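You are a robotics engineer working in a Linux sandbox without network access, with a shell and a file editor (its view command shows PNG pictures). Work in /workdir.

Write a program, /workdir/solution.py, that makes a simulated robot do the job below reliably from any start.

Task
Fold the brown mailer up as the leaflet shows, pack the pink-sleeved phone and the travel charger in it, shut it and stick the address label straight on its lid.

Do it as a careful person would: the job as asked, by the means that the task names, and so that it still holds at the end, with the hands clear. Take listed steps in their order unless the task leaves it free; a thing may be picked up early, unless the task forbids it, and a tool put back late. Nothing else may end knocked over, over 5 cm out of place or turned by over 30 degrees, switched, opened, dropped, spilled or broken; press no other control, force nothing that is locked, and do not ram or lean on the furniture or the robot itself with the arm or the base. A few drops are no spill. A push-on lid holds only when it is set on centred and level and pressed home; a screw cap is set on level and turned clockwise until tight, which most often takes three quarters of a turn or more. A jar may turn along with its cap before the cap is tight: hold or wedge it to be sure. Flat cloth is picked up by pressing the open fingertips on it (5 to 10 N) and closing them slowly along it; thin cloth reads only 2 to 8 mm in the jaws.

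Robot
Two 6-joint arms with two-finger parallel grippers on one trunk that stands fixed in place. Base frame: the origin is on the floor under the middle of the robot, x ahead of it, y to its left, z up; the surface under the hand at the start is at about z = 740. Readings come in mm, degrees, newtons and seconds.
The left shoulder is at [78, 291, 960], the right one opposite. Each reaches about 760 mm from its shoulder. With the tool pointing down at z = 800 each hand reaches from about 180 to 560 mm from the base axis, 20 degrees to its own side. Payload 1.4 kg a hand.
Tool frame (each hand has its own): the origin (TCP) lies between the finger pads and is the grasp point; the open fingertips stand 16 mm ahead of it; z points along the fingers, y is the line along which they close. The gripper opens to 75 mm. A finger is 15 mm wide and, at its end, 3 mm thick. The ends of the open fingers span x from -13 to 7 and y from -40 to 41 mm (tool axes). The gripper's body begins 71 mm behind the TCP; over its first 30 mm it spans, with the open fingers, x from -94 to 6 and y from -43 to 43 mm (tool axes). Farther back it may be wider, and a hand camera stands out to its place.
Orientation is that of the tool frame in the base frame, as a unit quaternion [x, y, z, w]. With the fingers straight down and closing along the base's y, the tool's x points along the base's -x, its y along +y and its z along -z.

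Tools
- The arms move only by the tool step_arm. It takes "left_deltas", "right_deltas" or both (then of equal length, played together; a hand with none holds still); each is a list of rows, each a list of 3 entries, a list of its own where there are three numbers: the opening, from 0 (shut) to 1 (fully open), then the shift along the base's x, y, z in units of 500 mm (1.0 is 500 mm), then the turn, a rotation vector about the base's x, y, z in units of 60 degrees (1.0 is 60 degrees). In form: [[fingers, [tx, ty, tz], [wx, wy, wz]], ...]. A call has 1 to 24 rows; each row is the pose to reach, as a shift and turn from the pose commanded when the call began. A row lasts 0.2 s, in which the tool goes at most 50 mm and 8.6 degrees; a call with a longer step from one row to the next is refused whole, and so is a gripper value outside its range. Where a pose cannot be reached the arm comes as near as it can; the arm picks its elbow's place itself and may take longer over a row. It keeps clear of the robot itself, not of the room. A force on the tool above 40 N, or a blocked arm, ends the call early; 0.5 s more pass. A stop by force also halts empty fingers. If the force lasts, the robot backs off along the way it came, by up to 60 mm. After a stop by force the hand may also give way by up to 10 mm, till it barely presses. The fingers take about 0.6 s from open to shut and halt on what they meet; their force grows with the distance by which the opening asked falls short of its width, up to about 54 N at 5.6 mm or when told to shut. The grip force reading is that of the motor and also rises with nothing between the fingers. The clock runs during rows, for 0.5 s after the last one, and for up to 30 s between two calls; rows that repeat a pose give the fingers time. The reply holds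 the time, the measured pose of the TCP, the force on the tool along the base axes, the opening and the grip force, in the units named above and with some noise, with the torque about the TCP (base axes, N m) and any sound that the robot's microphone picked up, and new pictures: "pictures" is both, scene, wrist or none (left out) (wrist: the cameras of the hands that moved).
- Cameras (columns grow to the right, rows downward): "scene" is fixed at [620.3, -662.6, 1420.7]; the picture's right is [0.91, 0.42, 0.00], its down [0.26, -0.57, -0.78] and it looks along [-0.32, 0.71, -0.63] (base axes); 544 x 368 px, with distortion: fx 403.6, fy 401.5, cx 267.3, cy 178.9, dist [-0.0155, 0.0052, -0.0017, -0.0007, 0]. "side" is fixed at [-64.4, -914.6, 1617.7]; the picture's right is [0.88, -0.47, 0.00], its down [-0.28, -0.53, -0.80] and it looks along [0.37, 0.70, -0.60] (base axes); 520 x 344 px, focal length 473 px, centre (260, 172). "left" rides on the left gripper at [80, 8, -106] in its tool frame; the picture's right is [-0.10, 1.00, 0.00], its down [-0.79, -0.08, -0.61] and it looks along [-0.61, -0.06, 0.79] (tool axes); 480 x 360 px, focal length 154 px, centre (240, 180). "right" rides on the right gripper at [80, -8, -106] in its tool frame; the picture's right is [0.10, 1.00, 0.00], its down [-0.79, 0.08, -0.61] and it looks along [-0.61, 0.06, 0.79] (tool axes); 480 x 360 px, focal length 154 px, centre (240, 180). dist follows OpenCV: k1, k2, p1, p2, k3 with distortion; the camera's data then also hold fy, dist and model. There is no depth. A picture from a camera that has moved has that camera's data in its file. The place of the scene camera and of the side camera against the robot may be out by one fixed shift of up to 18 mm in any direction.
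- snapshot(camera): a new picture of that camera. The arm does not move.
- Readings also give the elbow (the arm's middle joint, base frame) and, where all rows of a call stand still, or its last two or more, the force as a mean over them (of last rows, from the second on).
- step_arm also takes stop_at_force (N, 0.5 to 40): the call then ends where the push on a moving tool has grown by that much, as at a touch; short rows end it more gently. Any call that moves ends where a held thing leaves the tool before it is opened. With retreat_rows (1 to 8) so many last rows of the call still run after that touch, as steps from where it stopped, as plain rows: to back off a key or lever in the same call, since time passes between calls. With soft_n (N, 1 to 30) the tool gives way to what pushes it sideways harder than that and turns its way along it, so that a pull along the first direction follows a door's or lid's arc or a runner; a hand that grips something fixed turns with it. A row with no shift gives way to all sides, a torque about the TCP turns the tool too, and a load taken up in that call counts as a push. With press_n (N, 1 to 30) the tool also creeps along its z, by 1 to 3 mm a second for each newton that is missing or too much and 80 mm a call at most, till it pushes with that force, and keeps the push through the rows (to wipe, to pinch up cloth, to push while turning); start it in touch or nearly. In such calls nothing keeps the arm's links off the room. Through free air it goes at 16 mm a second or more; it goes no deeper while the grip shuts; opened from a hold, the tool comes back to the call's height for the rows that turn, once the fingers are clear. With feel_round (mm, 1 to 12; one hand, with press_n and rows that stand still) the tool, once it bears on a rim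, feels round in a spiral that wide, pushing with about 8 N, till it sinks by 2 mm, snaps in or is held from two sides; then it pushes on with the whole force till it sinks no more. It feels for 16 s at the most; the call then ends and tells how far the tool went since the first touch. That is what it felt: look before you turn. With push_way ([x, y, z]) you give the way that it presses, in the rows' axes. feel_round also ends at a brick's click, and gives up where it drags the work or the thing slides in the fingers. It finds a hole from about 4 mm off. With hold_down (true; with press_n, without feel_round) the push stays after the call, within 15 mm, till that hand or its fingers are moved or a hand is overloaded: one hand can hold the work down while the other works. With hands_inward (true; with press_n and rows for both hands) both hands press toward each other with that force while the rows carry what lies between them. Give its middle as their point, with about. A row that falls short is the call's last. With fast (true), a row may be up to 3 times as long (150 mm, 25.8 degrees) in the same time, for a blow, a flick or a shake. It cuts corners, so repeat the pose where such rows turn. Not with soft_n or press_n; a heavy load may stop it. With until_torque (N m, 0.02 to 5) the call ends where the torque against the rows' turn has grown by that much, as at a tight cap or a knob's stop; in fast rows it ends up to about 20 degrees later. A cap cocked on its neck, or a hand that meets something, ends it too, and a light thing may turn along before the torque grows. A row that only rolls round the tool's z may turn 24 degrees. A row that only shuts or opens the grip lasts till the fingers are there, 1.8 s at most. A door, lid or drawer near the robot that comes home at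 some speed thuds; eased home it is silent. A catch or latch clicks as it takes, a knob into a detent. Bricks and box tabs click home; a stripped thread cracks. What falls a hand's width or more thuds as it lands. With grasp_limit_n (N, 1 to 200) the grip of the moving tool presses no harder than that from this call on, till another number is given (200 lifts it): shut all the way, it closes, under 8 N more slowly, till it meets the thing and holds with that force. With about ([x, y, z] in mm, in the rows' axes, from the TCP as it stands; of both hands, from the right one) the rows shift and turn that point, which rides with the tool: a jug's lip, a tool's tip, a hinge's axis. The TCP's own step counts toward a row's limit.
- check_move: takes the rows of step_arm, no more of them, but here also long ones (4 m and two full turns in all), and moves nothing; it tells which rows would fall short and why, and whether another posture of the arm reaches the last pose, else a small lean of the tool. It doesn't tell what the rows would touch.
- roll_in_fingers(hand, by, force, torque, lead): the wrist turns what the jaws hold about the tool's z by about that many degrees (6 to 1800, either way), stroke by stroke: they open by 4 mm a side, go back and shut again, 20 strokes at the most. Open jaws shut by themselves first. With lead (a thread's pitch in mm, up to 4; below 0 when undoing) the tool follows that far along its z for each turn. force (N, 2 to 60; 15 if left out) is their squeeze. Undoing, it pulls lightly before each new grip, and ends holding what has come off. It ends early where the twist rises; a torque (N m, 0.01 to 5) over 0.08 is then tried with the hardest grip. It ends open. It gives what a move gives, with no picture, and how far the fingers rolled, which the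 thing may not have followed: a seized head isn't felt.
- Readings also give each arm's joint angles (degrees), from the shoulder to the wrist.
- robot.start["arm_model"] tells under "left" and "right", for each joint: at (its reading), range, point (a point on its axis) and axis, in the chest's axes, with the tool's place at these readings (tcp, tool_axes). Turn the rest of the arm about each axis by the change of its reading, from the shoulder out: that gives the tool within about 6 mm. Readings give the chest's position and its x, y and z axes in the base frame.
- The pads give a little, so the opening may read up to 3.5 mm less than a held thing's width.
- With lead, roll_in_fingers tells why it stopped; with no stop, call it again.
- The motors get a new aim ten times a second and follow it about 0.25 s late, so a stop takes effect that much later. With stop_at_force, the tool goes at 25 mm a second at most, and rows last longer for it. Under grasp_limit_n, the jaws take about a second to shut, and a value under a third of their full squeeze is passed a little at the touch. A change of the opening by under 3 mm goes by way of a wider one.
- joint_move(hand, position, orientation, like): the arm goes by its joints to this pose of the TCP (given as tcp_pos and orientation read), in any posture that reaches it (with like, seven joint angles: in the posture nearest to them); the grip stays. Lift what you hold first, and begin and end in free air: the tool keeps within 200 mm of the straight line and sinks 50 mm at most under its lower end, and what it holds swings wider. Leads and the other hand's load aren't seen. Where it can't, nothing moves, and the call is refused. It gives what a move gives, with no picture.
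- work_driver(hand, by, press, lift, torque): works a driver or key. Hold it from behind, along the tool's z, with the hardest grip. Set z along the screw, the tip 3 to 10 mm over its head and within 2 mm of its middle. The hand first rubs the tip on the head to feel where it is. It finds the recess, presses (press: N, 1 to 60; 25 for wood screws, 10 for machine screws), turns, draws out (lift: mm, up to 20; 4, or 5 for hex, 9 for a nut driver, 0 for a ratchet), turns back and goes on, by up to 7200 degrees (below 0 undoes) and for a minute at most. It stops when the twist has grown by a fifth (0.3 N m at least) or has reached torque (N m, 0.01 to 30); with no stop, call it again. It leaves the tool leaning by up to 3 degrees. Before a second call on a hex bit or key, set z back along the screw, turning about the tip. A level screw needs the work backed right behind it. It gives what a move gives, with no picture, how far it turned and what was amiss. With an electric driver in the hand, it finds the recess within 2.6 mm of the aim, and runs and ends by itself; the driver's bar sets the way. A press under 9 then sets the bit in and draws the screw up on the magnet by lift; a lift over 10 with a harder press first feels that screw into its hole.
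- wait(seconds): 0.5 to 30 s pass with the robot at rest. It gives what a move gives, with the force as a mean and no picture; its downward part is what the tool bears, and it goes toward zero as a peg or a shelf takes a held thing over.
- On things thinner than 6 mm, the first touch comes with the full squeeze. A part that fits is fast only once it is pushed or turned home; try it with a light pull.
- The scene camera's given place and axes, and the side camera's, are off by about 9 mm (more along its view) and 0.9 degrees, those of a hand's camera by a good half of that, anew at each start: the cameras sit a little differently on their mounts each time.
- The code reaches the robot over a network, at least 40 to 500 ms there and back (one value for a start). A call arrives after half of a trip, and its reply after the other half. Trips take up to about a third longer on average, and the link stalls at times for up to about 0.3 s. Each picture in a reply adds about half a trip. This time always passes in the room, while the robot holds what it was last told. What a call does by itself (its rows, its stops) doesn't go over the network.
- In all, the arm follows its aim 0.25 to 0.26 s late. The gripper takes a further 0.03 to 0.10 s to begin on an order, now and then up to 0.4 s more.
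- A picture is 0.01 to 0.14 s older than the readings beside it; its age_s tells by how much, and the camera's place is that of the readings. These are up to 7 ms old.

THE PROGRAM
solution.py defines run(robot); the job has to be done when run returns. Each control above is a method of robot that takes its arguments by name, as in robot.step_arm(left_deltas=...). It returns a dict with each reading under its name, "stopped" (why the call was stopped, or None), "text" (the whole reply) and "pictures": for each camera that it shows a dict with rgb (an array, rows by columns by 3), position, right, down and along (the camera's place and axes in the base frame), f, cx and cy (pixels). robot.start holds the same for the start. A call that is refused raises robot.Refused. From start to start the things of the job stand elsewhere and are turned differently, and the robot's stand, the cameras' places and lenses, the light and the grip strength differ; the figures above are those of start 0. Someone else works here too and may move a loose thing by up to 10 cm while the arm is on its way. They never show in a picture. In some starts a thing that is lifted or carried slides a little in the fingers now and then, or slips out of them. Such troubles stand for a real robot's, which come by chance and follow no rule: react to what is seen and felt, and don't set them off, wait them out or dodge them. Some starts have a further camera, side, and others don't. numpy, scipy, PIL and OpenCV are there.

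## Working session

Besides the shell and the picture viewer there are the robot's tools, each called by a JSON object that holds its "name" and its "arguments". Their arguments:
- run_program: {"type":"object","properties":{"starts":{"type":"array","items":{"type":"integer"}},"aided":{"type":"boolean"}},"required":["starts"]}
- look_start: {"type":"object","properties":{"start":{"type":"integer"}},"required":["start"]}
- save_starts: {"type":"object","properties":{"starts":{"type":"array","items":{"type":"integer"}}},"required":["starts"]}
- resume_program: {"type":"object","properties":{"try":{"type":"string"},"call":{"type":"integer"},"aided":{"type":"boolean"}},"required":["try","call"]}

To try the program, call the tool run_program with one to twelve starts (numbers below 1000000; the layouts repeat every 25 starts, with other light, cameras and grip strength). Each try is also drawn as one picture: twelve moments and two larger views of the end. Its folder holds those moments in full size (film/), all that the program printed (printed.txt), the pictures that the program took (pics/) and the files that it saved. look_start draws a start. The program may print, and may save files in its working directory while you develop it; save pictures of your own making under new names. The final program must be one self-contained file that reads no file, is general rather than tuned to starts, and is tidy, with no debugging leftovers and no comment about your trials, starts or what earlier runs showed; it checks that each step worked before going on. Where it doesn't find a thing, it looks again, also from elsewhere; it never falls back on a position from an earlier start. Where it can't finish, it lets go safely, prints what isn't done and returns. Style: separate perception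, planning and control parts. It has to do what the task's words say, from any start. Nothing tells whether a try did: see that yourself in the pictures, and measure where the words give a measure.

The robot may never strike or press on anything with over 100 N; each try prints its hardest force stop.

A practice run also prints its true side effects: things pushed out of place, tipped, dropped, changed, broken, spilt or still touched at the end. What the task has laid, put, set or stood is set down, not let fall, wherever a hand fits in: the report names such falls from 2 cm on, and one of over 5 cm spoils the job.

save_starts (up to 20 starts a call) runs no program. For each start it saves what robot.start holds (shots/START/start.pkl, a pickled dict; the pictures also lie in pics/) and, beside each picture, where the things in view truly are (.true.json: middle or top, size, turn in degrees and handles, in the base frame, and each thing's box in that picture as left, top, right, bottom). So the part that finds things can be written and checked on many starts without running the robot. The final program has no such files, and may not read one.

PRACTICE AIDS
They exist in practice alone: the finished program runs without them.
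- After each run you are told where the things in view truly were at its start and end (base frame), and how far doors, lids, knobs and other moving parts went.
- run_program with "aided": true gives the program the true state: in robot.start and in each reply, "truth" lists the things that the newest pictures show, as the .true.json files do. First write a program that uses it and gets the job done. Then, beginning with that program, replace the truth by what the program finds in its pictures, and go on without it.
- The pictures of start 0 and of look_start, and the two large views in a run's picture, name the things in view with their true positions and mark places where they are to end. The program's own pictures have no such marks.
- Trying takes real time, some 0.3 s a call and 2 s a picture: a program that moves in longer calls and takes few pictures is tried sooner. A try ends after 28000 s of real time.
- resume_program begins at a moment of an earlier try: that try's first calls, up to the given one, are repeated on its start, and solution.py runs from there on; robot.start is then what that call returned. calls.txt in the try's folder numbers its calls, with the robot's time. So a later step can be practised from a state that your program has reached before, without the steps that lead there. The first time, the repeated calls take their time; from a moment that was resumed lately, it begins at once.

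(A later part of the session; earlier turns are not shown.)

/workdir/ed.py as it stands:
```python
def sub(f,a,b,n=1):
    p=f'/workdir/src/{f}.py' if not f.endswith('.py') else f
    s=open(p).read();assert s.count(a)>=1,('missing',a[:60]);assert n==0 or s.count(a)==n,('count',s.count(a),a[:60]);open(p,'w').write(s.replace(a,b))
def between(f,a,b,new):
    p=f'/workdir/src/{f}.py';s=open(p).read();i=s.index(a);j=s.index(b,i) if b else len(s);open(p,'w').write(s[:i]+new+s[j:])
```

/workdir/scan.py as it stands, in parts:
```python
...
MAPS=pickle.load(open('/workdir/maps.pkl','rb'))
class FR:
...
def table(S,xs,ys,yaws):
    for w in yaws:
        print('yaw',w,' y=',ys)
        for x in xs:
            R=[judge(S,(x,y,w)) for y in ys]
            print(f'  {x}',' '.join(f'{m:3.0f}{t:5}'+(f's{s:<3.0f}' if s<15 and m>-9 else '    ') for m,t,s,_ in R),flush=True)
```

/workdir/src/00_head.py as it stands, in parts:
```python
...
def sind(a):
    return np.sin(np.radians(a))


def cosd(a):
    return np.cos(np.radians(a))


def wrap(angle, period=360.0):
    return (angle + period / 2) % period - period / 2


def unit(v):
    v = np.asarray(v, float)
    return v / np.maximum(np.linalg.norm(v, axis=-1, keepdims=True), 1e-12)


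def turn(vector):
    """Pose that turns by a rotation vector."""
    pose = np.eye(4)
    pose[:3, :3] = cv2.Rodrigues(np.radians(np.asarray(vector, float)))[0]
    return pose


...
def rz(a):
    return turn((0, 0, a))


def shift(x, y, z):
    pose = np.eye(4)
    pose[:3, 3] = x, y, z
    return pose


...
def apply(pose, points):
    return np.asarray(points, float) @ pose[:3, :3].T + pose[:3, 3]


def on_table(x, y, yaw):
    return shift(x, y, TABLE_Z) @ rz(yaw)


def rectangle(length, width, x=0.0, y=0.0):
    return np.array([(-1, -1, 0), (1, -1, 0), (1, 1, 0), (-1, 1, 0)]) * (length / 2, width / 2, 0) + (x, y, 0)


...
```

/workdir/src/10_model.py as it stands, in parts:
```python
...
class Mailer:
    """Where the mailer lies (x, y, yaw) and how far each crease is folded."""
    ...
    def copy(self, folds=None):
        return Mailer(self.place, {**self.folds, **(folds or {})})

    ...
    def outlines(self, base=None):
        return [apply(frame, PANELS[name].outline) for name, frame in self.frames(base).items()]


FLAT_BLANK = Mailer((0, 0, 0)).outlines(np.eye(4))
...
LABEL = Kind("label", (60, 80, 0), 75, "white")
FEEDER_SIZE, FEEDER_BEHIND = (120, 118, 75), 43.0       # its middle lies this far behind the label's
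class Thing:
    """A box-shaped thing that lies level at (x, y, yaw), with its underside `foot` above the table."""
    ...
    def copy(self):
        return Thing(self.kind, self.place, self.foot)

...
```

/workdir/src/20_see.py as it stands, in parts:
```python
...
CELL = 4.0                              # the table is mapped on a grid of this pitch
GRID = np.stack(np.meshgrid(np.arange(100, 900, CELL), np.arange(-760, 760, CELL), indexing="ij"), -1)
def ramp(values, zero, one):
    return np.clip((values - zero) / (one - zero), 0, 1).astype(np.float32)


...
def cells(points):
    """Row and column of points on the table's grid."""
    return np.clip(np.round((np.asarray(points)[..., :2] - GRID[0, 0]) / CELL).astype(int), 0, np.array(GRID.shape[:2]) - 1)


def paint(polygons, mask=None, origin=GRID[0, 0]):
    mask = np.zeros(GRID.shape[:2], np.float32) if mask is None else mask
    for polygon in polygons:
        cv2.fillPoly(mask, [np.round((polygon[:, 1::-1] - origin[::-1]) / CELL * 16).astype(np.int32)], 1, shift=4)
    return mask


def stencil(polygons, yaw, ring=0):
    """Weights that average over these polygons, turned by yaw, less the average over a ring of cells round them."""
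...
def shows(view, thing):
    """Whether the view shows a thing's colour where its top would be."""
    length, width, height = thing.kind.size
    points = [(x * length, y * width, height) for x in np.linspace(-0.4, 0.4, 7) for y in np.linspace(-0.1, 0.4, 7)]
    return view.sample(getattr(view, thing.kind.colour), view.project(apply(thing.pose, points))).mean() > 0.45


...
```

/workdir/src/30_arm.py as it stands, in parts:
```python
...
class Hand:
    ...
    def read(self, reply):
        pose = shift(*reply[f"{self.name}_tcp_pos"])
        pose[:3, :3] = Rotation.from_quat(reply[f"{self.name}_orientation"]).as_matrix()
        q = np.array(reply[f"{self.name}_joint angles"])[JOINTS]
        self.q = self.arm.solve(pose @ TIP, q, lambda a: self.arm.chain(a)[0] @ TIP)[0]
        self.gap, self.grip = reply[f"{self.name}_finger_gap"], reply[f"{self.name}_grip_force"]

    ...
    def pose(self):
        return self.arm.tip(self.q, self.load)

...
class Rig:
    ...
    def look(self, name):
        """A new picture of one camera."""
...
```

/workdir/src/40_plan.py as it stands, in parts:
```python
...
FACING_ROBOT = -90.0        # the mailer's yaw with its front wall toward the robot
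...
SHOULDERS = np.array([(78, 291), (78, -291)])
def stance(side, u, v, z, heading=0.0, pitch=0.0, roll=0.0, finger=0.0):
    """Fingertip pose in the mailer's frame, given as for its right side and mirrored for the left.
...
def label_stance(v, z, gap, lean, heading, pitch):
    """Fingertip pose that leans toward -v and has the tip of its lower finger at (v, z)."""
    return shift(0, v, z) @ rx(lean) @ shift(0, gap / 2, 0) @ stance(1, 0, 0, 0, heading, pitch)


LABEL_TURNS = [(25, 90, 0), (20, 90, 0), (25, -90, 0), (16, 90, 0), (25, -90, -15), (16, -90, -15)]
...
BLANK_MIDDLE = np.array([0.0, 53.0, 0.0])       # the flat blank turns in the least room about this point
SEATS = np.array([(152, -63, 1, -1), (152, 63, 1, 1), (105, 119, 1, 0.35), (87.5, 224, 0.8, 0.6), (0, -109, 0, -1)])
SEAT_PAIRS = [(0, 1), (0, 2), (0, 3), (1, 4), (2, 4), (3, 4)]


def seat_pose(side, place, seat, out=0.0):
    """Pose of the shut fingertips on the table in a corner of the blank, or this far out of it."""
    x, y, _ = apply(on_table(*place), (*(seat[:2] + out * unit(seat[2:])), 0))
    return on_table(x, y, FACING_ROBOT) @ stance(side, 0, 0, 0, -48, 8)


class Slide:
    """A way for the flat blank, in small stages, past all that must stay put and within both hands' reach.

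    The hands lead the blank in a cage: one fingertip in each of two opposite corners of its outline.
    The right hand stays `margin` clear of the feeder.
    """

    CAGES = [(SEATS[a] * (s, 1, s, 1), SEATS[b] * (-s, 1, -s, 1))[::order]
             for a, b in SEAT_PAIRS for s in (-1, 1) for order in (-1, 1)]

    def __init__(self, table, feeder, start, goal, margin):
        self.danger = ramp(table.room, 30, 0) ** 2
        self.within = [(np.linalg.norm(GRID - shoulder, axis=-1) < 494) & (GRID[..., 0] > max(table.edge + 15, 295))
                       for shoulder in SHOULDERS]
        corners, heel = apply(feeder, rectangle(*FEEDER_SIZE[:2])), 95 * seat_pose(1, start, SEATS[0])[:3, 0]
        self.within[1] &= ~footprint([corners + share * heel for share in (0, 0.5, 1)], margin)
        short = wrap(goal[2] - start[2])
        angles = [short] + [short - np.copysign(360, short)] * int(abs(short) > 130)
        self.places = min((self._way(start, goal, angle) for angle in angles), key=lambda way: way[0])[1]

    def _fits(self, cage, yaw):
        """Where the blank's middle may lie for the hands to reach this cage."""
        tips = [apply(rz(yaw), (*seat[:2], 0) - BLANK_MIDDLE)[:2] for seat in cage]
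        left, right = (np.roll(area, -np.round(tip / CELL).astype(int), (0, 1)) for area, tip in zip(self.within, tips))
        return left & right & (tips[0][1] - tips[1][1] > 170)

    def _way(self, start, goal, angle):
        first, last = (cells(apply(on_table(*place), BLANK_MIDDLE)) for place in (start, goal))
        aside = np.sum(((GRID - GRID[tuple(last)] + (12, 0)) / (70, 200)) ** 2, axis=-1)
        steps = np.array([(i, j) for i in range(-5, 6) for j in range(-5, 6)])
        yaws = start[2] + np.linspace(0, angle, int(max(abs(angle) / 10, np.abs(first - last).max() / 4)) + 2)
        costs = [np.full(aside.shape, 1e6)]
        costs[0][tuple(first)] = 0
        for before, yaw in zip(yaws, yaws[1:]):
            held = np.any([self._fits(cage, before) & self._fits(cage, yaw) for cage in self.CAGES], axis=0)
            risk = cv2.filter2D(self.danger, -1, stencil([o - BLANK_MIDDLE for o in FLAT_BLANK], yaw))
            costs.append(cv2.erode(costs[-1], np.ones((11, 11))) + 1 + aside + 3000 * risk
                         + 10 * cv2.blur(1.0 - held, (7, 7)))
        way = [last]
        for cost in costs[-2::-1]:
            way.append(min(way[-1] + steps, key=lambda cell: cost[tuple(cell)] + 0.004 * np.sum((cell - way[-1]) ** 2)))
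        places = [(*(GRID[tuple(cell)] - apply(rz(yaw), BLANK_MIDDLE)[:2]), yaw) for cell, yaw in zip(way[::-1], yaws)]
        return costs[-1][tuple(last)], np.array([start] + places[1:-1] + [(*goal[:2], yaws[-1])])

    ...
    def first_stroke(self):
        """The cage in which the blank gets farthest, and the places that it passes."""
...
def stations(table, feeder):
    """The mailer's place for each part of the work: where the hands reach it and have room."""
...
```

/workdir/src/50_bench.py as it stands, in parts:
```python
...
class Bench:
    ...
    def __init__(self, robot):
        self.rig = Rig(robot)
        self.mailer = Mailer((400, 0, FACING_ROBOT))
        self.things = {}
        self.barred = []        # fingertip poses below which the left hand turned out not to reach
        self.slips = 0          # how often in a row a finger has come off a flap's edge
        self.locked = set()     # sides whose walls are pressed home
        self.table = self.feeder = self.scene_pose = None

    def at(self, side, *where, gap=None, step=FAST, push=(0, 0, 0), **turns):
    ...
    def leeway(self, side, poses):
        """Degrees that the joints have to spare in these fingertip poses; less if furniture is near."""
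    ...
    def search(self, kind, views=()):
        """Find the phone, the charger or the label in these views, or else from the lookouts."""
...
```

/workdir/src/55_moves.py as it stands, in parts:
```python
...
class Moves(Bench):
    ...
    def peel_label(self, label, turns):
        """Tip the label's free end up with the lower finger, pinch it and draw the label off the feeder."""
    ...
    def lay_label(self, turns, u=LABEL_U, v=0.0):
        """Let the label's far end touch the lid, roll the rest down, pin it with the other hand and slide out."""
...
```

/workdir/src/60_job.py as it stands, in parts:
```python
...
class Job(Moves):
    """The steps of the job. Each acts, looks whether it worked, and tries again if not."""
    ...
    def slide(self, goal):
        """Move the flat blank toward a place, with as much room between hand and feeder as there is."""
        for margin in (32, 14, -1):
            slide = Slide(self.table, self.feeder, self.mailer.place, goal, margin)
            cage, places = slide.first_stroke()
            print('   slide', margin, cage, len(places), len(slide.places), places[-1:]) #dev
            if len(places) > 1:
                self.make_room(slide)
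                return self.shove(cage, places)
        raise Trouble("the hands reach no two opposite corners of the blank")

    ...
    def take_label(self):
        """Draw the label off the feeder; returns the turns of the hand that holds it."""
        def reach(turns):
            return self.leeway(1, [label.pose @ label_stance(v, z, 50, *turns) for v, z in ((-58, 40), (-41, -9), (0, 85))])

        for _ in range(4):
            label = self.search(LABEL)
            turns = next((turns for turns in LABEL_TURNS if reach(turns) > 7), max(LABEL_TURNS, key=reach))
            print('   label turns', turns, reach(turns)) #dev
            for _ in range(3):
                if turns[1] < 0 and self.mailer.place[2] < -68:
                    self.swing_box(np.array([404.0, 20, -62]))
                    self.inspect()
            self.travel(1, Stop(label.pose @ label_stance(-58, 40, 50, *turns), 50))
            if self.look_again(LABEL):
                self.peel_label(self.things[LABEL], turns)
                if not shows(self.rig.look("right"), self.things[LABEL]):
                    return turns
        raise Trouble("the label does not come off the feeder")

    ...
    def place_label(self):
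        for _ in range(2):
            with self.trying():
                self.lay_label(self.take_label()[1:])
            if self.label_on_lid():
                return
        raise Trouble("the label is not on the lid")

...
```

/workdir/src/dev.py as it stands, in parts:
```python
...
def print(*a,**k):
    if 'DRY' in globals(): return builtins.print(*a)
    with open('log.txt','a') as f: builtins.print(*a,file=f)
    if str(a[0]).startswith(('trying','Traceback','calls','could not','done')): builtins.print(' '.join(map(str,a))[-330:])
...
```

View /workdir/v/lab.png

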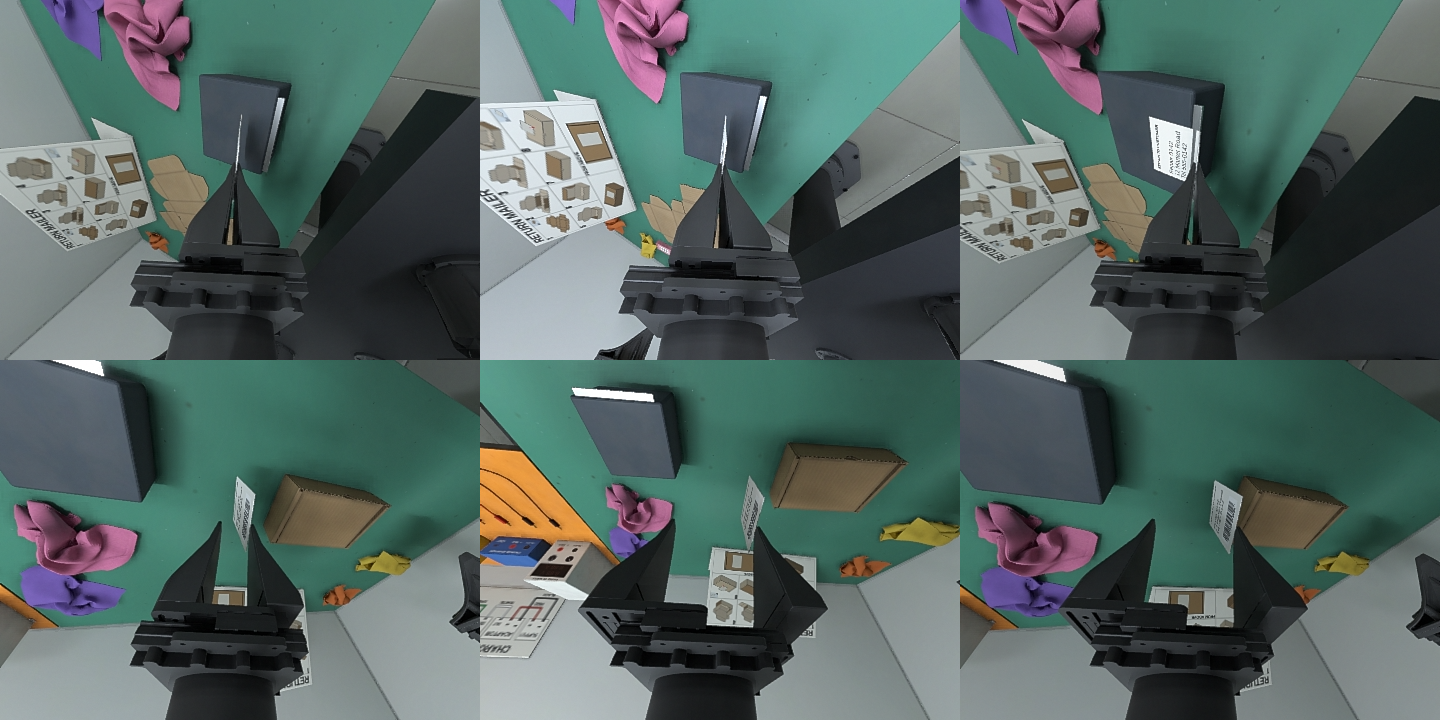

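```bash
cd /workdir && cat > t82.py <<'E'
exec(open('scan.py').read())
job=Job(FR)
for s in range(25):
    lab=Thing(LABEL,MAPS[s][3]['label'])
    old=[job.leeway(1,[lab.pose@label_stance(v,z,50,*t) for v,z in((-58,40),(-41,-9),(0,85))]) for t in LABEL_TURNS]
    new=[job.leeway(1,[lab.pose@label_stance(v,z,g,*t) for v,z,g in((-58,40,50),(-47,-15,75),(-27,2,10),(0,85,0))]) for t in LABEL_TURNS]
    print(s,lab.place,np.array(old),np.array(new))
E
python3 t82.py; cat runs/090_start100/printed.txt | sort | uniq -c; grep -n "def shove" -A32 src/55_moves.py
```

```text
0 [ 313. -327.  -85.] [12. 17. 18. 21. 27. 34.] [12. 16. 18. 20. 27. 33.]
1 [ 301. -481.  -80.] [-inf -inf  33. -inf  25.  20.] [-inf -inf  29. -inf  26.  21.]
2 [ 326. -352.  -87.] [14. 19. 22. 23. 32. 36.] [14. 19. 22. 23. 32. 37.]
3 [ 386. -332. -116.] [37. 41. 11. 41. 23. 23.] [36. 41. 11. 43. 22. 23.]
4 [ 412. -398. -125.] [45. 44. 12. 39. 22. 22.] [44. 47. 12. 42. 22. 22.]
5 [ 438. -289.  -64.] [ 5.  6. 49.  6. 36. 25.] [ 5.  6. 50.  6. 39. 28.]
6 [ 435. -446.  -85.] [ 3.  3. 47.  4. 33. 21.] [ 3.  3. 50.  4. 35. 24.]
7 [ 248. -292.  -61.] [-inf -13.  -2. -11.   1.  10.] [-inf -11.  -1.  -8.  -1.  10.]
8 [ 467. -341.  -82.] [19. 19. 49. 19. 42. 29.] [19. 19. 50. 19. 45. 32.]
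9 [ 356. -334.  -77.] [13. 13. 30. 14. 41. 33.] [13. 13. 30. 14. 41. 34.]
10 [ 356. -456.  -62.] [-inf -inf  36. -inf  17.  13.] [-inf -inf  37. -inf  18.  14.]
11 [ 438. -191. -117.] [ 39.  34. -inf  30. -inf -inf] [ 42.  36. -inf  32. -inf -inf]
12 [ 352. -476. -102.] [13. 13. 39. 14. 42. 32.] [13. 13. 38. 14. 44. 34.]
13 [ 387. -311.  -65.] [ 1.  2. 40.  3. 37. 28.] [ 1.  2. 39.  3. 39. 30.]
14 [ 322. -439.  -91.] [ 1.  2. 33.  3. 38. 30.] [ 1.  2. 33.  3. 39. 31.]
15 [ 362. -275. -114.] [ 36.  39. -inf  40.  12.  13.] [ 35.  39. -inf  41.  12.  13.]
16 [ 341. -324.  -98.] [20. 25. 18. 29. 23. 31.] [20. 25. 18. 29. 22. 31.]
17 [ 330. -287.  -82.] [16. 21. 19. 25. 26. 33.] [15. 20. 18. 24. 26. 33.]
18 [ 402. -392. -121.] [40. 45. 17. 41. 27. 27.] [40. 45. 17. 43. 27. 27.]
19 [ 294. -356.  -89.] [ 9. 14. 17. 18. 24. 33.] [ 9. 14. 17. 17. 21. 30.]
20 [ 415. -405.  -89.] [15. 15. 45. 15. 42. 30.] [15. 15. 44. 15. 44. 33.]
21 [ 329. -454.  -59.] [-inf -inf  35. -inf  16.  13.] [-inf -inf  35. -inf  17.  14.]
22 [ 275. -352. -103.] [ 8. 13. -2. 17. -8. -3.] [  6.  13.  -0.  17. -12.  -8.]
23 [ 348. -296.  -84.] [19. 24. 22. 28. 29. 37.] [19. 24. 22. 28. 29. 36.]
24 [ 308. -375. -118.] [19. 23.  8. 27.  8. 12.] [19. 23.  7. 27.  4.  8.]
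      1 Not done: fold up the front wall; fold up the back wall; fold in the ears; fold the side walls; pack the phone and the charger; fold the lid's wings; shut the lid; lay the label on the lid; press the label down.
      2 could not fold up the front wall: the mailer does not follow the hands
     19 trying again: the hands reach no two opposite corners of the blank
18:    def shove(self, cage, places):
19-        """Lead the flat blank through these places between the shut fingertips of both hands."""
20-        seats, level = dict(zip(SIDE_HAND, cage)), dict.fromkeys(SIDE_HAND, 0.0)
21-        places = [places[0]] + [p for a, b in zip(places, places[1:])
22-                                for p in np.linspace(a, b, int(np.linalg.norm((b - a) * (1, 1, 3.2)) / 8) + 2)[1:]]
23-
24-        def stop(side, place, out=0.0, rise=0.0, step=SLOW, push=(0, 0, 0)):
25-            return Stop(shift(0, 0, level[side] + rise) @ seat_pose(side, place, seats[side], out), 0, step, push)
26-
27-        def caging(side, place, before):
28-            tip, last, other = (seat_pose(s, p, seats[s])[:3, 3] for s, p in ((side, place), (side, before), (-side, place)))
29-            way = unit(tip - last)
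30-            return stop(side, place, step=30, push=1.5 * unit(other - tip) + (1.2 + 0.6 * max(0, way[0])) * way - (0, 0, 2))
31-
32-        def both(stops):
33-            self.rig.move({name: stops(side) for side, name in SIDE_HAND.items()})
34-
35-        for side in seats:
36-            self.travel(side, stop(side, places[0], 12, 60, FAST), stop(side, places[0], 12, 7, BRISK))
37-        self.rig.settle(*HANDS)
38-        both(lambda side: stop(side, places[0], 12, 0, 3, (0, 0, -2)))
39-        tell(self, 'down', *HANDS)
40-        level.update({side: np.clip(self.rig[name].place[2] - TABLE_Z, -4, 0) for side, name in SIDE_HAND.items()})
41-        both(lambda side: caging(side, places[0], places[0])._replace(step=3))
42-        tell(self, 'caged', *HANDS)
43-        both(lambda side: [caging(side, place, before) for before, place in zip(places, places[1:])])
44-        self.mailer.place = np.array([*places[-1][:2], wrap(places[-1][2])])
45-        tell(self, 'slid', *HANDS)
46-        for _ in range(2):
47-            lagging = [hand for hand in self.rig.hands.values() if hand.lag > 7]
48-            if lagging:
49-                self.rig.move({hand.name: Stop(hand.goal, 0, SLOW, hand.push + (hand.force - hand.push) * (0.4, 0.4, 0))
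50-                               for hand in lagging})
```

View /workdir/runs/090_start100/film.png

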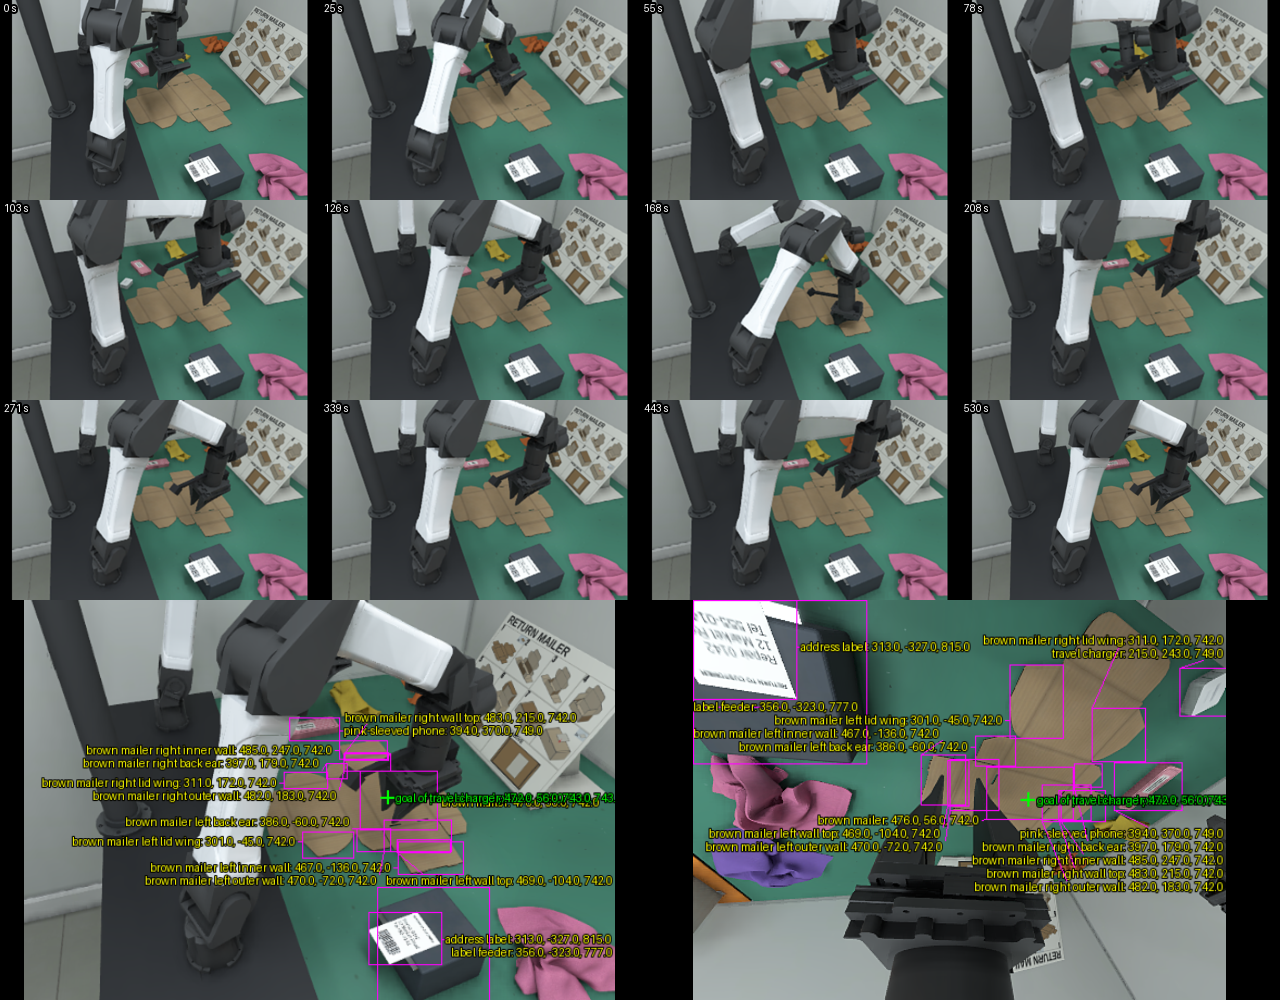

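```bash
cd /workdir && cat > t83.py <<'E'
exec(open('scan.py').read())
def left_edge(edge,room):
    rows=(GRID[:,0,0]>edge+40)&(GRID[:,0,0]<edge+140)
    return np.median(GRID[0,::-1,1][(room[rows]>0)[:,::-1].argmax(1)])
def setup(s):
    edge,room,blank,goods=MAPS[s];T=object.__new__(Table);T.edge,T.room,T.left=edge,room.astype(np.float32),left_edge(edge,room)
    return T,on_table(*goods['label'])@shift(0,FEEDER_BEHIND,0),np.array(blank,float)
if __name__=='__main__' and len(sys.argv)==1:
    import time
    T,F,b=setup(0);goal=np.array(stations(T,F)['front'],float);print(b,goal,T.edge,CELL)
    for p in (b,(476,56,87),(474,58,88),(478,54,86),(472,56,87)):
        for m in (32,-1):
            t=time.time();S=Slide(T,F,np.array(p,float),goal,m);c,pl=S.first_stroke();print(p,m,len(pl),len(S.places),time.time()-t,[np.array(x[:2]) for x in c]);print(S.places[:6].tolist())
            for c in S.CAGES:
                f=[int(S._fits(c,q[2])[tuple(cells(apply(on_table(*q),BLANK_MIDDLE)))]) for q in S.places]
                if any(f[:4]): print('    ',c[0][:2],c[1][:2],''.join(map(str,f)))
E
python3 t83.py | cut -c1-230
```

```text
[465.  80.  96.] [400.  42. -80.] 180.0 4.0
[465.  80.  96.] 32 7 20 1.327765941619873 [array([152., -63.]), array([-105.,  119.])]
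[[465.0, 80.0, 96.0], [483.0266129185551, 70.32776235355506, 105.6842105263158], [491.8892930021818, 74.70717102043287, 115.36842105263158], [487.3871151783947, 82.43941912219601, 125.05263157894737], [481.6483927426752, 89.304135
     [152. -63.] [-152.   63.] 11110000000000000000
     [152. -63.] [-105.  119.] 11111110000000000000
     [152. -63.] [-88. 224.] 00111111100000000000
[465.  80.  96.] -1 7 20 1.5757026672363281 [array([152., -63.]), array([-105.,  119.])]
[[465.0, 80.0, 96.0], [483.0266129185551, 70.32776235355506, 105.6842105263158], [491.8892930021818, 74.70717102043287, 115.36842105263158], [487.3871151783947, 82.43941912219601, 125.05263157894737], [481.6483927426752, 89.304135
     [152. -63.] [-152.   63.] 11110000000000000000
     [152. -63.] [-105.  119.] 11111110000000000000
     [152. -63.] [-88. 224.] 00111111100000000000
(476, 56, 87) 32 1 18 1.3349549770355225 [array([152., -63.]), array([-152.,   63.])]
[[476.0, 56.0, 87.0], [471.6780893546395, 28.23670621577891, 77.17647058823529], [488.91339641261936, 31.592166911159907, 67.35294117647058], [488.7143588351896, 23.546070324858462, 57.529411764705884], [483.20410990412574, 16.334
     [152.  63.] [-152.  -63.] 011110000000000000
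     [152. -63.] [-152.   63.] 100000000000000000
     [105. 119.] [-152.  -63.] 011111111000000000
     [152. -63.] [-105.  119.] 100000000000000000
     [ 88. 224.] [-152.  -63.] 001111111000000000
(476, 56, 87) -1 1 18 1.3282392024993896 [array([152., -63.]), array([-152.,   63.])]
[[476.0, 56.0, 87.0], [471.6780893546395, 28.23670621577891, 77.17647058823529], [488.91339641261936, 31.592166911159907, 67.35294117647058], [488.7143588351896, 23.546070324858462, 57.529411764705884], [483.20410990412574, 16.334
     [152.  63.] [-152.  -63.] 011110000000000000
     [152. -63.] [-152.   63.] 100000000000000000
     [105. 119.] [-152.  -63.] 011111111000000000
     [152. -63.] [-105.  119.] 100000000000000000
     [ 88. 224.] [-152.  -63.] 001111111000000000
(474, 58, 88) 32 7 21 1.3768196105957031 [array([152., -63.]), array([-105.,  119.])]
[[474.0, 58.0, 88.0], [484.5344236333317, 75.00958868362748, 97.6], [494.6297531924842, 67.67252665233447, 107.2], [491.30704837796264, 75.89650965653983, 116.8], [486.65937125986346, 83.45120098999617, 126.4], [480.81689363432685
     [152. -63.] [-152.   63.] 111100000000000000000
     [152. -63.] [-105.  119.] 111111100000000000000
     [152. -63.] [-88. 224.] 001111111100000000000
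(474, 58, 88) -1 7 21 1.8040790557861328 [array([152., -63.]), array([-105.,  119.])]
[[474.0, 58.0, 88.0], [484.5344236333317, 75.00958868362748, 97.6], [494.6297531924842, 67.67252665233447, 107.2], [491.30704837796264, 75.89650965653983, 116.8], [486.65937125986346, 83.45120098999617, 126.4], [480.81689363432685
     [152. -63.] [-152.   63.] 111100000000000000000
     [152. -63.] [-105.  119.] 111111100000000000000
     [152. -63.] [-88. 224.] 001111111100000000000
(478, 54, 86) 32 9 18 1.26906156539917 [array([105., 119.]), array([-152.,  -63.])]
[[478.0, 54.0, 86.0], [475.477894691554, 23.389434662741202, 76.23529411764706], [492.59332893141374, 30.841352043114153, 66.47058823529412], [488.30077732822946, 22.90633869526504, 56.705882352941174], [482.72461604681075, 15.814
     [152.  63.] [-152.  -63.] 111110000000000000
     [152. -63.] [-152.   63.] 100000000000000000
     [105. 119.] [-152.  -63.] 111111111000000000
     [152. -63.] [-105.  119.] 100000000000000000
     [ 88. 224.] [-152.  -63.] 001111111000000000
(478, 54, 86) -1 9 18 1.339294195175171 [array([105., 119.]), array([-152.,  -63.])]
[[478.0, 54.0, 86.0], [475.477894691554, 23.389434662741202, 76.23529411764706], [492.59332893141374, 30.841352043114153, 66.47058823529412], [488.30077732822946, 22.90633869526504, 56.705882352941174], [482.72461604681075, 15.814
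     [152.  63.] [-152.  -63.] 111110000000000000
     [152. -63.] [-152.   63.] 100000000000000000
     [105. 119.] [-152.  -63.] 111111111000000000
     [152. -63.] [-105.  119.] 100000000000000000
     [ 88. 224.] [-152.  -63.] 001111111000000000
(472, 56, 87) 32 9 18 1.3666808605194092 [array([105., 119.]), array([-152.,  -63.])]
[[472.0, 56.0, 87.0], [471.6780893546395, 28.23670621577891, 77.17647058823529], [488.91339641261936, 31.592166911159907, 67.35294117647058], [488.7143588351896, 23.546070324858462, 57.529411764705884], [483.20410990412574, 16.334
     [152.  63.] [-152.  -63.] 111110000000000000
     [152. -63.] [-152.   63.] 100000000000000000
     [105. 119.] [-152.  -63.] 111111111000000000
     [152. -63.] [-105.  119.] 100000000000000000
     [ 88. 224.] [-152.  -63.] 001111111000000000
(472, 56, 87) -1 9 18 1.2347846031188965 [array([105., 119.]), array([-152.,  -63.])]
[[472.0, 56.0, 87.0], [471.6780893546395, 28.23670621577891, 77.17647058823529], [488.91339641261936, 31.592166911159907, 67.35294117647058], [488.7143588351896, 23.546070324858462, 57.529411764705884], [483.20410990412574, 16.334
     [152.  63.] [-152.  -63.] 111110000000000000
     [152. -63.] [-152.   63.] 100000000000000000
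     [105. 119.] [-152.  -63.] 111111111000000000
     [152. -63.] [-105.  119.] 100000000000000000
     [ 88. 224.] [-152.  -63.] 001111111000000000
```

```bash
cd /workdir && cp -r src src_bak13 && python3 - <<'E'
from ed import *
sub('40_plan','''        costs[0][tuple(first)] = 0
        for before, yaw in zip(yaws, yaws[1:]):
            held = np.any([self._fits(cage, before) & self._fits(cage, yaw) for cage in self.CAGES], axis=0)
            risk = cv2.filter2D(self.danger, -1, stencil([o - BLANK_MIDDLE for o in FLAT_BLANK], yaw))
            costs.append(cv2.erode(costs[-1], np.ones((11, 11))) + 1 + aside + 3000 * risk
                         + 10 * cv2.blur(1.0 - held, (7, 7)))
''','''        costs[0][tuple(first)] = 0
        opening = [self._fits(cage, yaws[1]) for cage in self.CAGES if self._fits(cage, yaws[0])[tuple(first)]]
        stuck = 100.0 * ~np.any(opening, axis=0)
        for before, yaw in zip(yaws, yaws[1:]):
            held = np.any([self._fits(cage, before) & self._fits(cage, yaw) for cage in self.CAGES], axis=0)
            risk = cv2.filter2D(self.danger, -1, stencil([o - BLANK_MIDDLE for o in FLAT_BLANK], yaw))
            costs.append(cv2.erode(costs[-1], np.ones((11, 11))) + 1 + aside + 3000 * risk + stuck
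                         + 10 * cv2.blur(1.0 - held, (7, 7)))
            stuck = 0
''')
E
cat > t84.py <<'E'
# dead ends of the slide planner: SEED N [wild]
src=open('t83.py').read().split("if __name__")[0];exec(src)
rng=np.random.default_rng(int(sys.argv[1]));wild=len(sys.argv)>3
for n in range(int(sys.argv[2])):
    s=(n*2+int(sys.argv[1]))%25;T,F,b=setup(s);goal=np.array(stations(T,F)['front'],float)
    p=b+rng.normal(0,1,3)*(3,3,1)
    if wild:
        for _ in range(200):
            p=np.array([b[0]+rng.uniform(-40,40),b[1]+rng.uniform(-50,50),rng.uniform(-180,180)])
            mid=apply(on_table(*b),BLANK_MIDDLE)[:2]+rng.uniform(-40,40,2);p[:2]=mid-apply(rz(p[2]),BLANK_MIDDLE)[:2]
            if T.room[paint(Mailer(p).outlines())>0].min()>10: break
    log=[p.copy()];out='loop'
    for a in range(10):
        l=1+.15*a
        if np.linalg.norm(goal[:2]-p[:2])<10*l and abs(wrap(goal[2]-p[2]))<3.5*l: out='ok';break
        for m in (32,14,-1):
            S=Slide(T,F,p,goal,m);c,pl=S.first_stroke()
            if len(pl)>1: break
        else: out='DEAD%d'%len(pl);break
        room=min(T.room[paint(Mailer(q).outlines())>0].min() for q in pl)
        p=pl[-1]+rng.normal(0,1,3)*(3,3,1.2);p[2]=wrap(p[2]);log.append(f'm{m} n{len(pl)} r{room:.0f} {p}')
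    print(s,out,len(log)-1,*log,flush=True)
E
export OMP_NUM_THREADS=1 OPENBLAS_NUM_THREADS=1; (timeout 560 python3 t84.py 0 50 > v/a.txt &) ; timeout 560 python3 t84.py 1 60 w > v/b.txt; sleep 5; for f in a b; do cut -d' ' -f2,3 v/$f.txt | sort | uniq -c | tr '\n' ';'; echo; grep -v " ok [1-4] " v/$f.txt | cut -c1-260; done
```

```text
      2 DEAD0 0;     24 ok 1;     13 ok 2;      7 ok 3;      4 ok 4;
12 DEAD0 0 [513. -52.  88.]
12 DEAD0 0 [516. -53.  86.]
      5 DEAD0 0;      1 DEAD0 9;      1 DEAD1 0;     17 ok 1;     21 ok 2;     10 ok 3;      4 ok 4;      1 ok 6;
7 DEAD0 0 [502.  23.  91.]
20 DEAD1 0 [ 559. -124.   27.]
11 DEAD0 9 [551. 107. 110.] m32 n2 r74 [526. 133. 120.] m32 n4 r36 [486. 141.  90.] m32 n2 r16 [468. 127.  80.] m32 n3 r12 [493. 166. 101.] m32 n3 r36 [483. 175. 122.] m32 n2 r36 [463. 188. 134.] m32 n4 r44 [471. 202. 165.] m32 n2 r44 [441. 182. 173.] m32 n2 r
19 DEAD0 0 [563.  32.  79.]
10 DEAD0 0 [ 586. -109.   74.]
16 DEAD0 0 [502. -56.  92.]
20 ok 6 [534.  -3. 115.] m32 n5 r68 [476.  49. 152.] m32 n4 r60 [ 454.   51. -179.] m32 n5 r44 [ 418.   43. -139.] m32 n5 r48 [ 415.    9. -101.] m32 n3 r104 [430.  -6. -87.] m32 n3 r104 [414.  -9. -81.]
11 DEAD0 0 [594. 137. 116.]
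```

```bash
cd /workdir && cat > t85.py <<'E'
exec(open('scan.py').read())
job=Job(FR);H=job.rig['right']
for pitch in (8,14,20):
  print('pitch',pitch)
  for ang in (-10,10,30,50):
    row=[]
    for R in (480,494,505,515,525,535,550):
        x,y=78+R*cosd(ang),-291+R*sind(ang)
        P=on_table(x,y,FACING_ROBOT)@stance(1,0,0,0,-48,pitch)
        o=[]
        for z in (0,60):
            q,m=H.arm.reach(shift(0,0,z)@P,H.plan);d=np.abs(q-H.arm.limits).min(0);o.append('%d(j%d)'%(d.min(),d.argmin()) if m<1 else 'x')
        row.append(f'{R}:'+'/'.join(o)+f' e{q[2]:.0f}')
    print(' ',ang,*row)
for y in (-300,-200,-100,0,60):
    print(y,*[f"{x}:{job.leeway(1,[on_table(x,y,FACING_ROBOT)@stance(1,0,0,z,-48,8) for z in (0,60)]):.0f}" for x in (240,255,270,285,295,310)])
print(H.arm.limits, [ (s,MAPS[s][0],np.round(MAPS[s][2])) for s in range(25)])
E
python3 t85.py
```

```text
pitch 8
  -10 480:32(j3)/22(j3) e46 494:27(j3)/15(j3) e32 505:20(j3)/x e9 515:x/x e26 525:x/x e34 535:x/x e33 550:x/x e32
  10 480:30(j3)/20(j3) e46 494:25(j3)/13(j3) e32 505:18(j3)/x e9 515:x/x e33 525:x/x e8 535:x/x e10 550:x/x e7
  30 480:29(j3)/19(j3) e48 494:24(j3)/13(j3) e35 505:18(j3)/2(j3) e14 515:9(j3)/x e31 525:x/x e2 535:x/x e2 550:x/x e2
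  50 480:23(j5)/18(j3) e52 494:23(j5)/13(j3) e41 505:19(j3)/6(j3) e28 515:12(j3)/x e22 525:x/x e11 535:x/x e3 550:x/x e2
pitch 14
  -10 480:43(j3)/33(j3) e60 494:39(j3)/29(j3) e51 505:36(j3)/25(j3) e43 515:32(j3)/20(j3) e32 525:26(j3)/12(j2) e14 535:x/x e32 550:x/x e32
  10 480:38(j3)/28(j3) e55 494:33(j3)/23(j3) e46 505:29(j3)/18(j3) e36 515:24(j3)/7(j3) e14 525:11(j2)/x e23 535:x/x e10 550:x/x e7
  30 480:32(j3)/22(j3) e52 494:27(j3)/16(j3) e41 505:22(j3)/10(j3) e28 515:16(j3)/x e21 525:x/x e11 535:x/x e2 550:x/x e2
  50 480:21(j5)/16(j3) e49 494:20(j5)/10(j3) e37 505:16(j3)/0(j3) e18 515:5(j3)/x e29 525:x/x e5 535:x/x e3 550:x/x e2
pitch 20
  -10 480:53(j3)/43(j3) e70 494:50(j3)/40(j3) e63 505:47(j3)/37(j3) e57 515:44(j3)/34(j3) e51 525:41(j3)/31(j3) e44 535:37(j3)/26(j3) e34 550:20(j2)/x e7
  10 480:44(j3)/34(j3) e63 494:41(j3)/31(j3) e55 505:37(j3)/27(j3) e48 515:34(j3)/23(j3) e40 525:30(j3)/17(j3) e28 535:22(j2)/x e21 550:x/x e7
  30 480:34(j3)/24(j3) e55 494:29(j3)/19(j3) e45 505:25(j3)/14(j3) e35 515:20(j3)/4(j3) e14 525:11(j3)/x e30 535:x/x e2 550:x/x e2
  50 480:18(j5)/12(j3) e46 494:17(j3)/6(j3) e32 505:11(j3)/x e19 515:x/x e3 525:x/x e5 535:x/x e3 550:x/x e2
-300 240:2 255:7 270:20 285:31 295:33 310:37
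-200 240:2 255:7 270:20 285:34 295:37 310:41
-100 240:2 255:7 270:20 285:33 295:34 310:35
0 240:2 255:7 270:18 285:20 295:21 310:23
60 240:2 255:7 270:13 285:15 295:16 310:18
[[-148.  -88.    2.  -88.    2. -118.]
 [ 173.  118.  175.   88.  178.  118.]] [(0, 180.0, array([465.,  80.,  96.])), (1, 228.0, array([ 433., -201.,  -59.])), (2, 232.0, array([395., -31., -90.])), (3, 280.0, array([405.,  33., -97.])), (4, 328.0, array([514.,  86., 160.])), (5, 332.0, array([424.,  85., -90.])), (6, 280.0, array([521., -64.,  38.])), (7, 180.0, array([478.,  49., 179.])), (8, 328.0, array([450., -41., -64.])), (9, 228.0, array([350.,  92., -68.])), (10, 228.0, array([ 480.,  -20., -150.])), (11, 328.0, array([477.,  48., -54.])), (12, 228.0, array([508., -56.,  87.])), (13, 232.0, array([458.,  -6., -34.])), (14, 228.0, array([420., -90., -86.])), (15, 280.0, array([425.,   5., -84.])), (16, 280.0, array([521.,   8., 134.])), (17, 280.0, array([378.,  92., -89.])), (18, 232.0, array([ 475., -107.,  -48.])), (19, 184.0, array([ 480.,   66., -152.])), (20, 332.0, array([459., -73., -74.])), (21, 232.0, array([ 411.,  -96., -129.])), (22, 180.0, array([411., -37.,  62.])), (23, 180.0, array([ 364.,   64., -110.])), (24, 232.0, array([ 478., -124.,  -32.]))]
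```

```bash
cd /workdir && python3 - <<'E'
from ed import *
sub('40_plan','''    """Pose of the shut fingertips on the table in a corner of the blank, or this far out of it."""
    x, y, _ = apply(on_table(*place), (*(seat[:2] + out * unit(seat[2:])), 0))
    return on_table(x, y, FACING_ROBOT) @ stance(side, 0, 0, 0, -48, 8)
''','''    """Pose of the shut fingertips on the table in a corner of the blank, or this far out of it.

    Beyond its easy reach the hand leans toward its shoulder.
    """
    tip = apply(on_table(*place), (*(seat[:2] + out * unit(seat[2:])), 0))
    x, y = tip[:2] - SHOULDERS[int(side > 0)]
    lean = np.clip((np.hypot(x, y) - EASY_REACH) / 2.7, 0, 30)
    return shift(*tip) @ turn(lean * unit((y, -x, 0))) @ rz(FACING_ROBOT) @ stance(side, 0, 0, 0, -48, 8)
''')
sub('40_plan','''SEAT_PAIRS = [(0, 1), (0, 2), (0, 3), (1, 4), (2, 4), (3, 4)]
''','''SEAT_PAIRS = [(0, 1), (0, 2), (0, 3), (1, 4), (2, 4), (3, 4)]
EASY_REACH = 494.0          # of an upright hand on the table, from its shoulder
''')
sub('40_plan','''    The right hand stays `margin` clear of the feeder.
''','''    The right hand stays `margin` clear of the feeder; both may go `stretch` beyond their easy reach.
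''')
sub('40_plan','''goal, margin):
        self.danger = ramp(table.room, 30, 0) ** 2
        self.within = [(np.linalg.norm(GRID - shoulder, axis=-1) < 494) & (GRID[..., 0] > max(table.edge + 15, 295))
                       for shoulder in SHOULDERS]
        corners, heel = apply(feeder, rectangle(*FEEDER_SIZE[:2])), 95 * seat_pose(1, start, SEATS[0])[:3, 0]
''','''goal, margin, stretch):
        self.danger = ramp(table.room, 30, 0) ** 2
        ahead = GRID[..., 0] > max(table.edge + 15, 295 - stretch / 3)
        self.within = [ahead & (np.linalg.norm(GRID - shoulder, axis=-1) < EASY_REACH + stretch) for shoulder in SHOULDERS]
        corners, heel = apply(feeder, rectangle(*FEEDER_SIZE[:2])), 95 * seat_pose(1, goal, SEATS[0])[:3, 0]
''')
sub('60_job','''        for margin in (32, 14, -1):
            slide = Slide(self.table, self.feeder, self.mailer.place, goal, margin)
''','''        for margin, stretch in ((32, 0), (14, 0), (14, 25), (-1, 25), (-1, 60)):
            slide = Slide(self.table, self.feeder, self.mailer.place, goal, margin, stretch)
''')
sub('60_job',"print('   slide', margin, cage","print('   slide', margin, stretch, cage")
sub('60_job','''        """Draw the label off the feeder; returns the turns of the hand that holds it."""
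''','''        """Draw the label off the feeder. If it has left it at an earlier try, it still clings to the finger."""
''')
sub('60_job','''            label = self.search(LABEL)
            turns = next((turns for turns in LABEL_TURNS if reach(turns) > 7), max(LABEL_TURNS, key=reach))
''','''            try:
                label = self.search(LABEL)
            except Trouble:
                if self.label_turns:
                    return
                raise
            turns = next((turns for turns in LABEL_TURNS if reach(turns) > 10), max(LABEL_TURNS, key=reach))
''')
sub('60_job','''                self.peel_label(self.things[LABEL], turns)
                if not shows(self.rig.look("right"), self.things[LABEL]):
                    return turns
''','''                self.label_turns = turns
                self.peel_label(self.things[LABEL], turns)
                if not shows(self.rig.look("right"), self.things[LABEL]):
                    return
''')
sub('60_job','''                self.lay_label(self.take_label()[1:])
''','''                self.take_label()
                self.lay_label(self.label_turns[1:])
''')
sub('50_bench','''        self.table = self.feeder = self.scene_pose = None
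''','''        self.label_turns = None     # those of the hand that last pinched the label
        self.table = self.feeder = self.scene_pose = None
''')
E
python3 - <<'E'
s=open('/workdir/t84.py').read()
s=s.replace("for m in (32,14,-1):","for m in ((32, 0), (14, 0), (14, 25), (-1, 25), (-1, 60)):").replace("Slide(T,F,p,goal,m)","Slide(T,F,p,goal,*m)")
s=s.replace("        room=min(","        lee=min(job.leeway(sd,[shift(0,0,z)@seat_pose(sd,q,st,o) for q,o,z in [(pl[0],12,60),(pl[0],12,0)]+[(q,0,0) for q in pl]+[(pl[-1],10,40)]]) for sd,st in zip((-1,1),c))\n        room=min(").replace("r{room:.0f}","r{room:.0f} L{lee:.0f}").replace("rng=","job=Job(FR);rng=")
open('/workdir/t84.py','w').write(s)
E
sed -n 50,58p src/55_moves.py
export OMP_NUM_THREADS=1 OPENBLAS_NUM_THREADS=1; (timeout 560 python3 t84.py 0 75 > v/a.txt &) ; timeout 560 python3 t84.py 1 60 w > v/b.txt; sleep 10; for f in a b; do cut -d' ' -f2,3 v/$f.txt | sort | uniq -c | tr '\n' ';'; echo; grep -E -v " ok [1-4] " v/$f.txt | cut -c1-260;  grep -E ", (25|60)\)|L-|L[0-7] " v/$f.txt | cut -c1-200; done
```

```text
                               for hand in lagging})
                tell(self, 'more', *HANDS)
        both(lambda side: [stop(side, places[-1], 6), stop(side, places[-1], 8, 50, BRISK)])

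    def scoop(self, side, edge, angle, push, lift, turns, finger):
        """Lift a flat flap by pressing a finger's pad against its edge; it stays part of the way up."""
        hand = self.rig[SIDE_HAND[side]]

        def stop(fold, out, rise=0.0, **more):
     38 ok 1;     18 ok 2;     13 ok 3;      6 ok 4;
12 ok 3 [513. -52.  88.] m(14, 25) n10 r35 L22 [436. -61.  -0.] m(32, 0) n8 r28 L27 [401. -20. -68.] m(32, 0) n3 r54 L43 [396. -12. -79.]
12 ok 3 [512. -55.  87.] m(14, 25) n10 r39 L20 [442. -63.  -5.] m(32, 0) n8 r26 L23 [398. -21. -72.] m(32, 0) n2 r55 L43 [398.  -8. -81.]
     14 ok 1;     20 ok 2;     22 ok 3;      4 ok 4;
7 ok 3 [502.  23.  91.] m(14, 25) n10 r28 L23 [448.  68.   5.] m(32, 0) n9 r28 L15 [400. 101. -70.] m(32, 0) n3 r28 L34 [397. 113. -80.]
11 ok 4 [ 498.  111. -142.] m(32, 0) n3 r35 L33 [ 445.  140. -127.] m(32, 0) n4 r74 L24 [414. 164. -98.] m(14, 25) n2 r88 L19 [427. 164. -90.] m(32, 0) n3 r92 L27 [401. 175. -80.]
19 ok 3 [533.   5.  84.] m(-1, 60) n10 r33 L24 [446. -40.  -3.] m(32, 0) n8 r28 L25 [392.  -2. -69.] m(32, 0) n3 r36 L44 [399.   4. -80.]
10 ok 3 [579. -14. 111.] m(-1, 60) n8 r24 L29 [ 445.   50. -179.] m(32, 0) n7 r28 L32 [ 399.   24. -121.] m(32, 0) n6 r68 L34 [399. -13. -79.]
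10 ok 3 [526. -93.  92.] m(14, 25) n10 r40 L25 [449. -51.   7.] m(32, 0) n9 r28 L27 [403. -19. -69.] m(32, 0) n3 r83 L43 [398. -13. -81.]
18 ok 3 [552. -23. 165.] m(14, 25) n2 r38 L26 [524. -49. 175.] m(14, 25) n9 r31 L23 [ 387.   16. -111.] m(32, 0) n5 r62 L34 [399.  -6. -80.]
11 ok 4 [ 541.  107. -163.] m(32, 0) n5 r11 L30 [ 436.  170. -126.] m(32, 0) n4 r88 L24 [405. 162. -98.] m(14, 25) n2 r88 L22 [422. 165. -88.] m(32, 0) n3 r92 L27 [406. 175. -81.]
```

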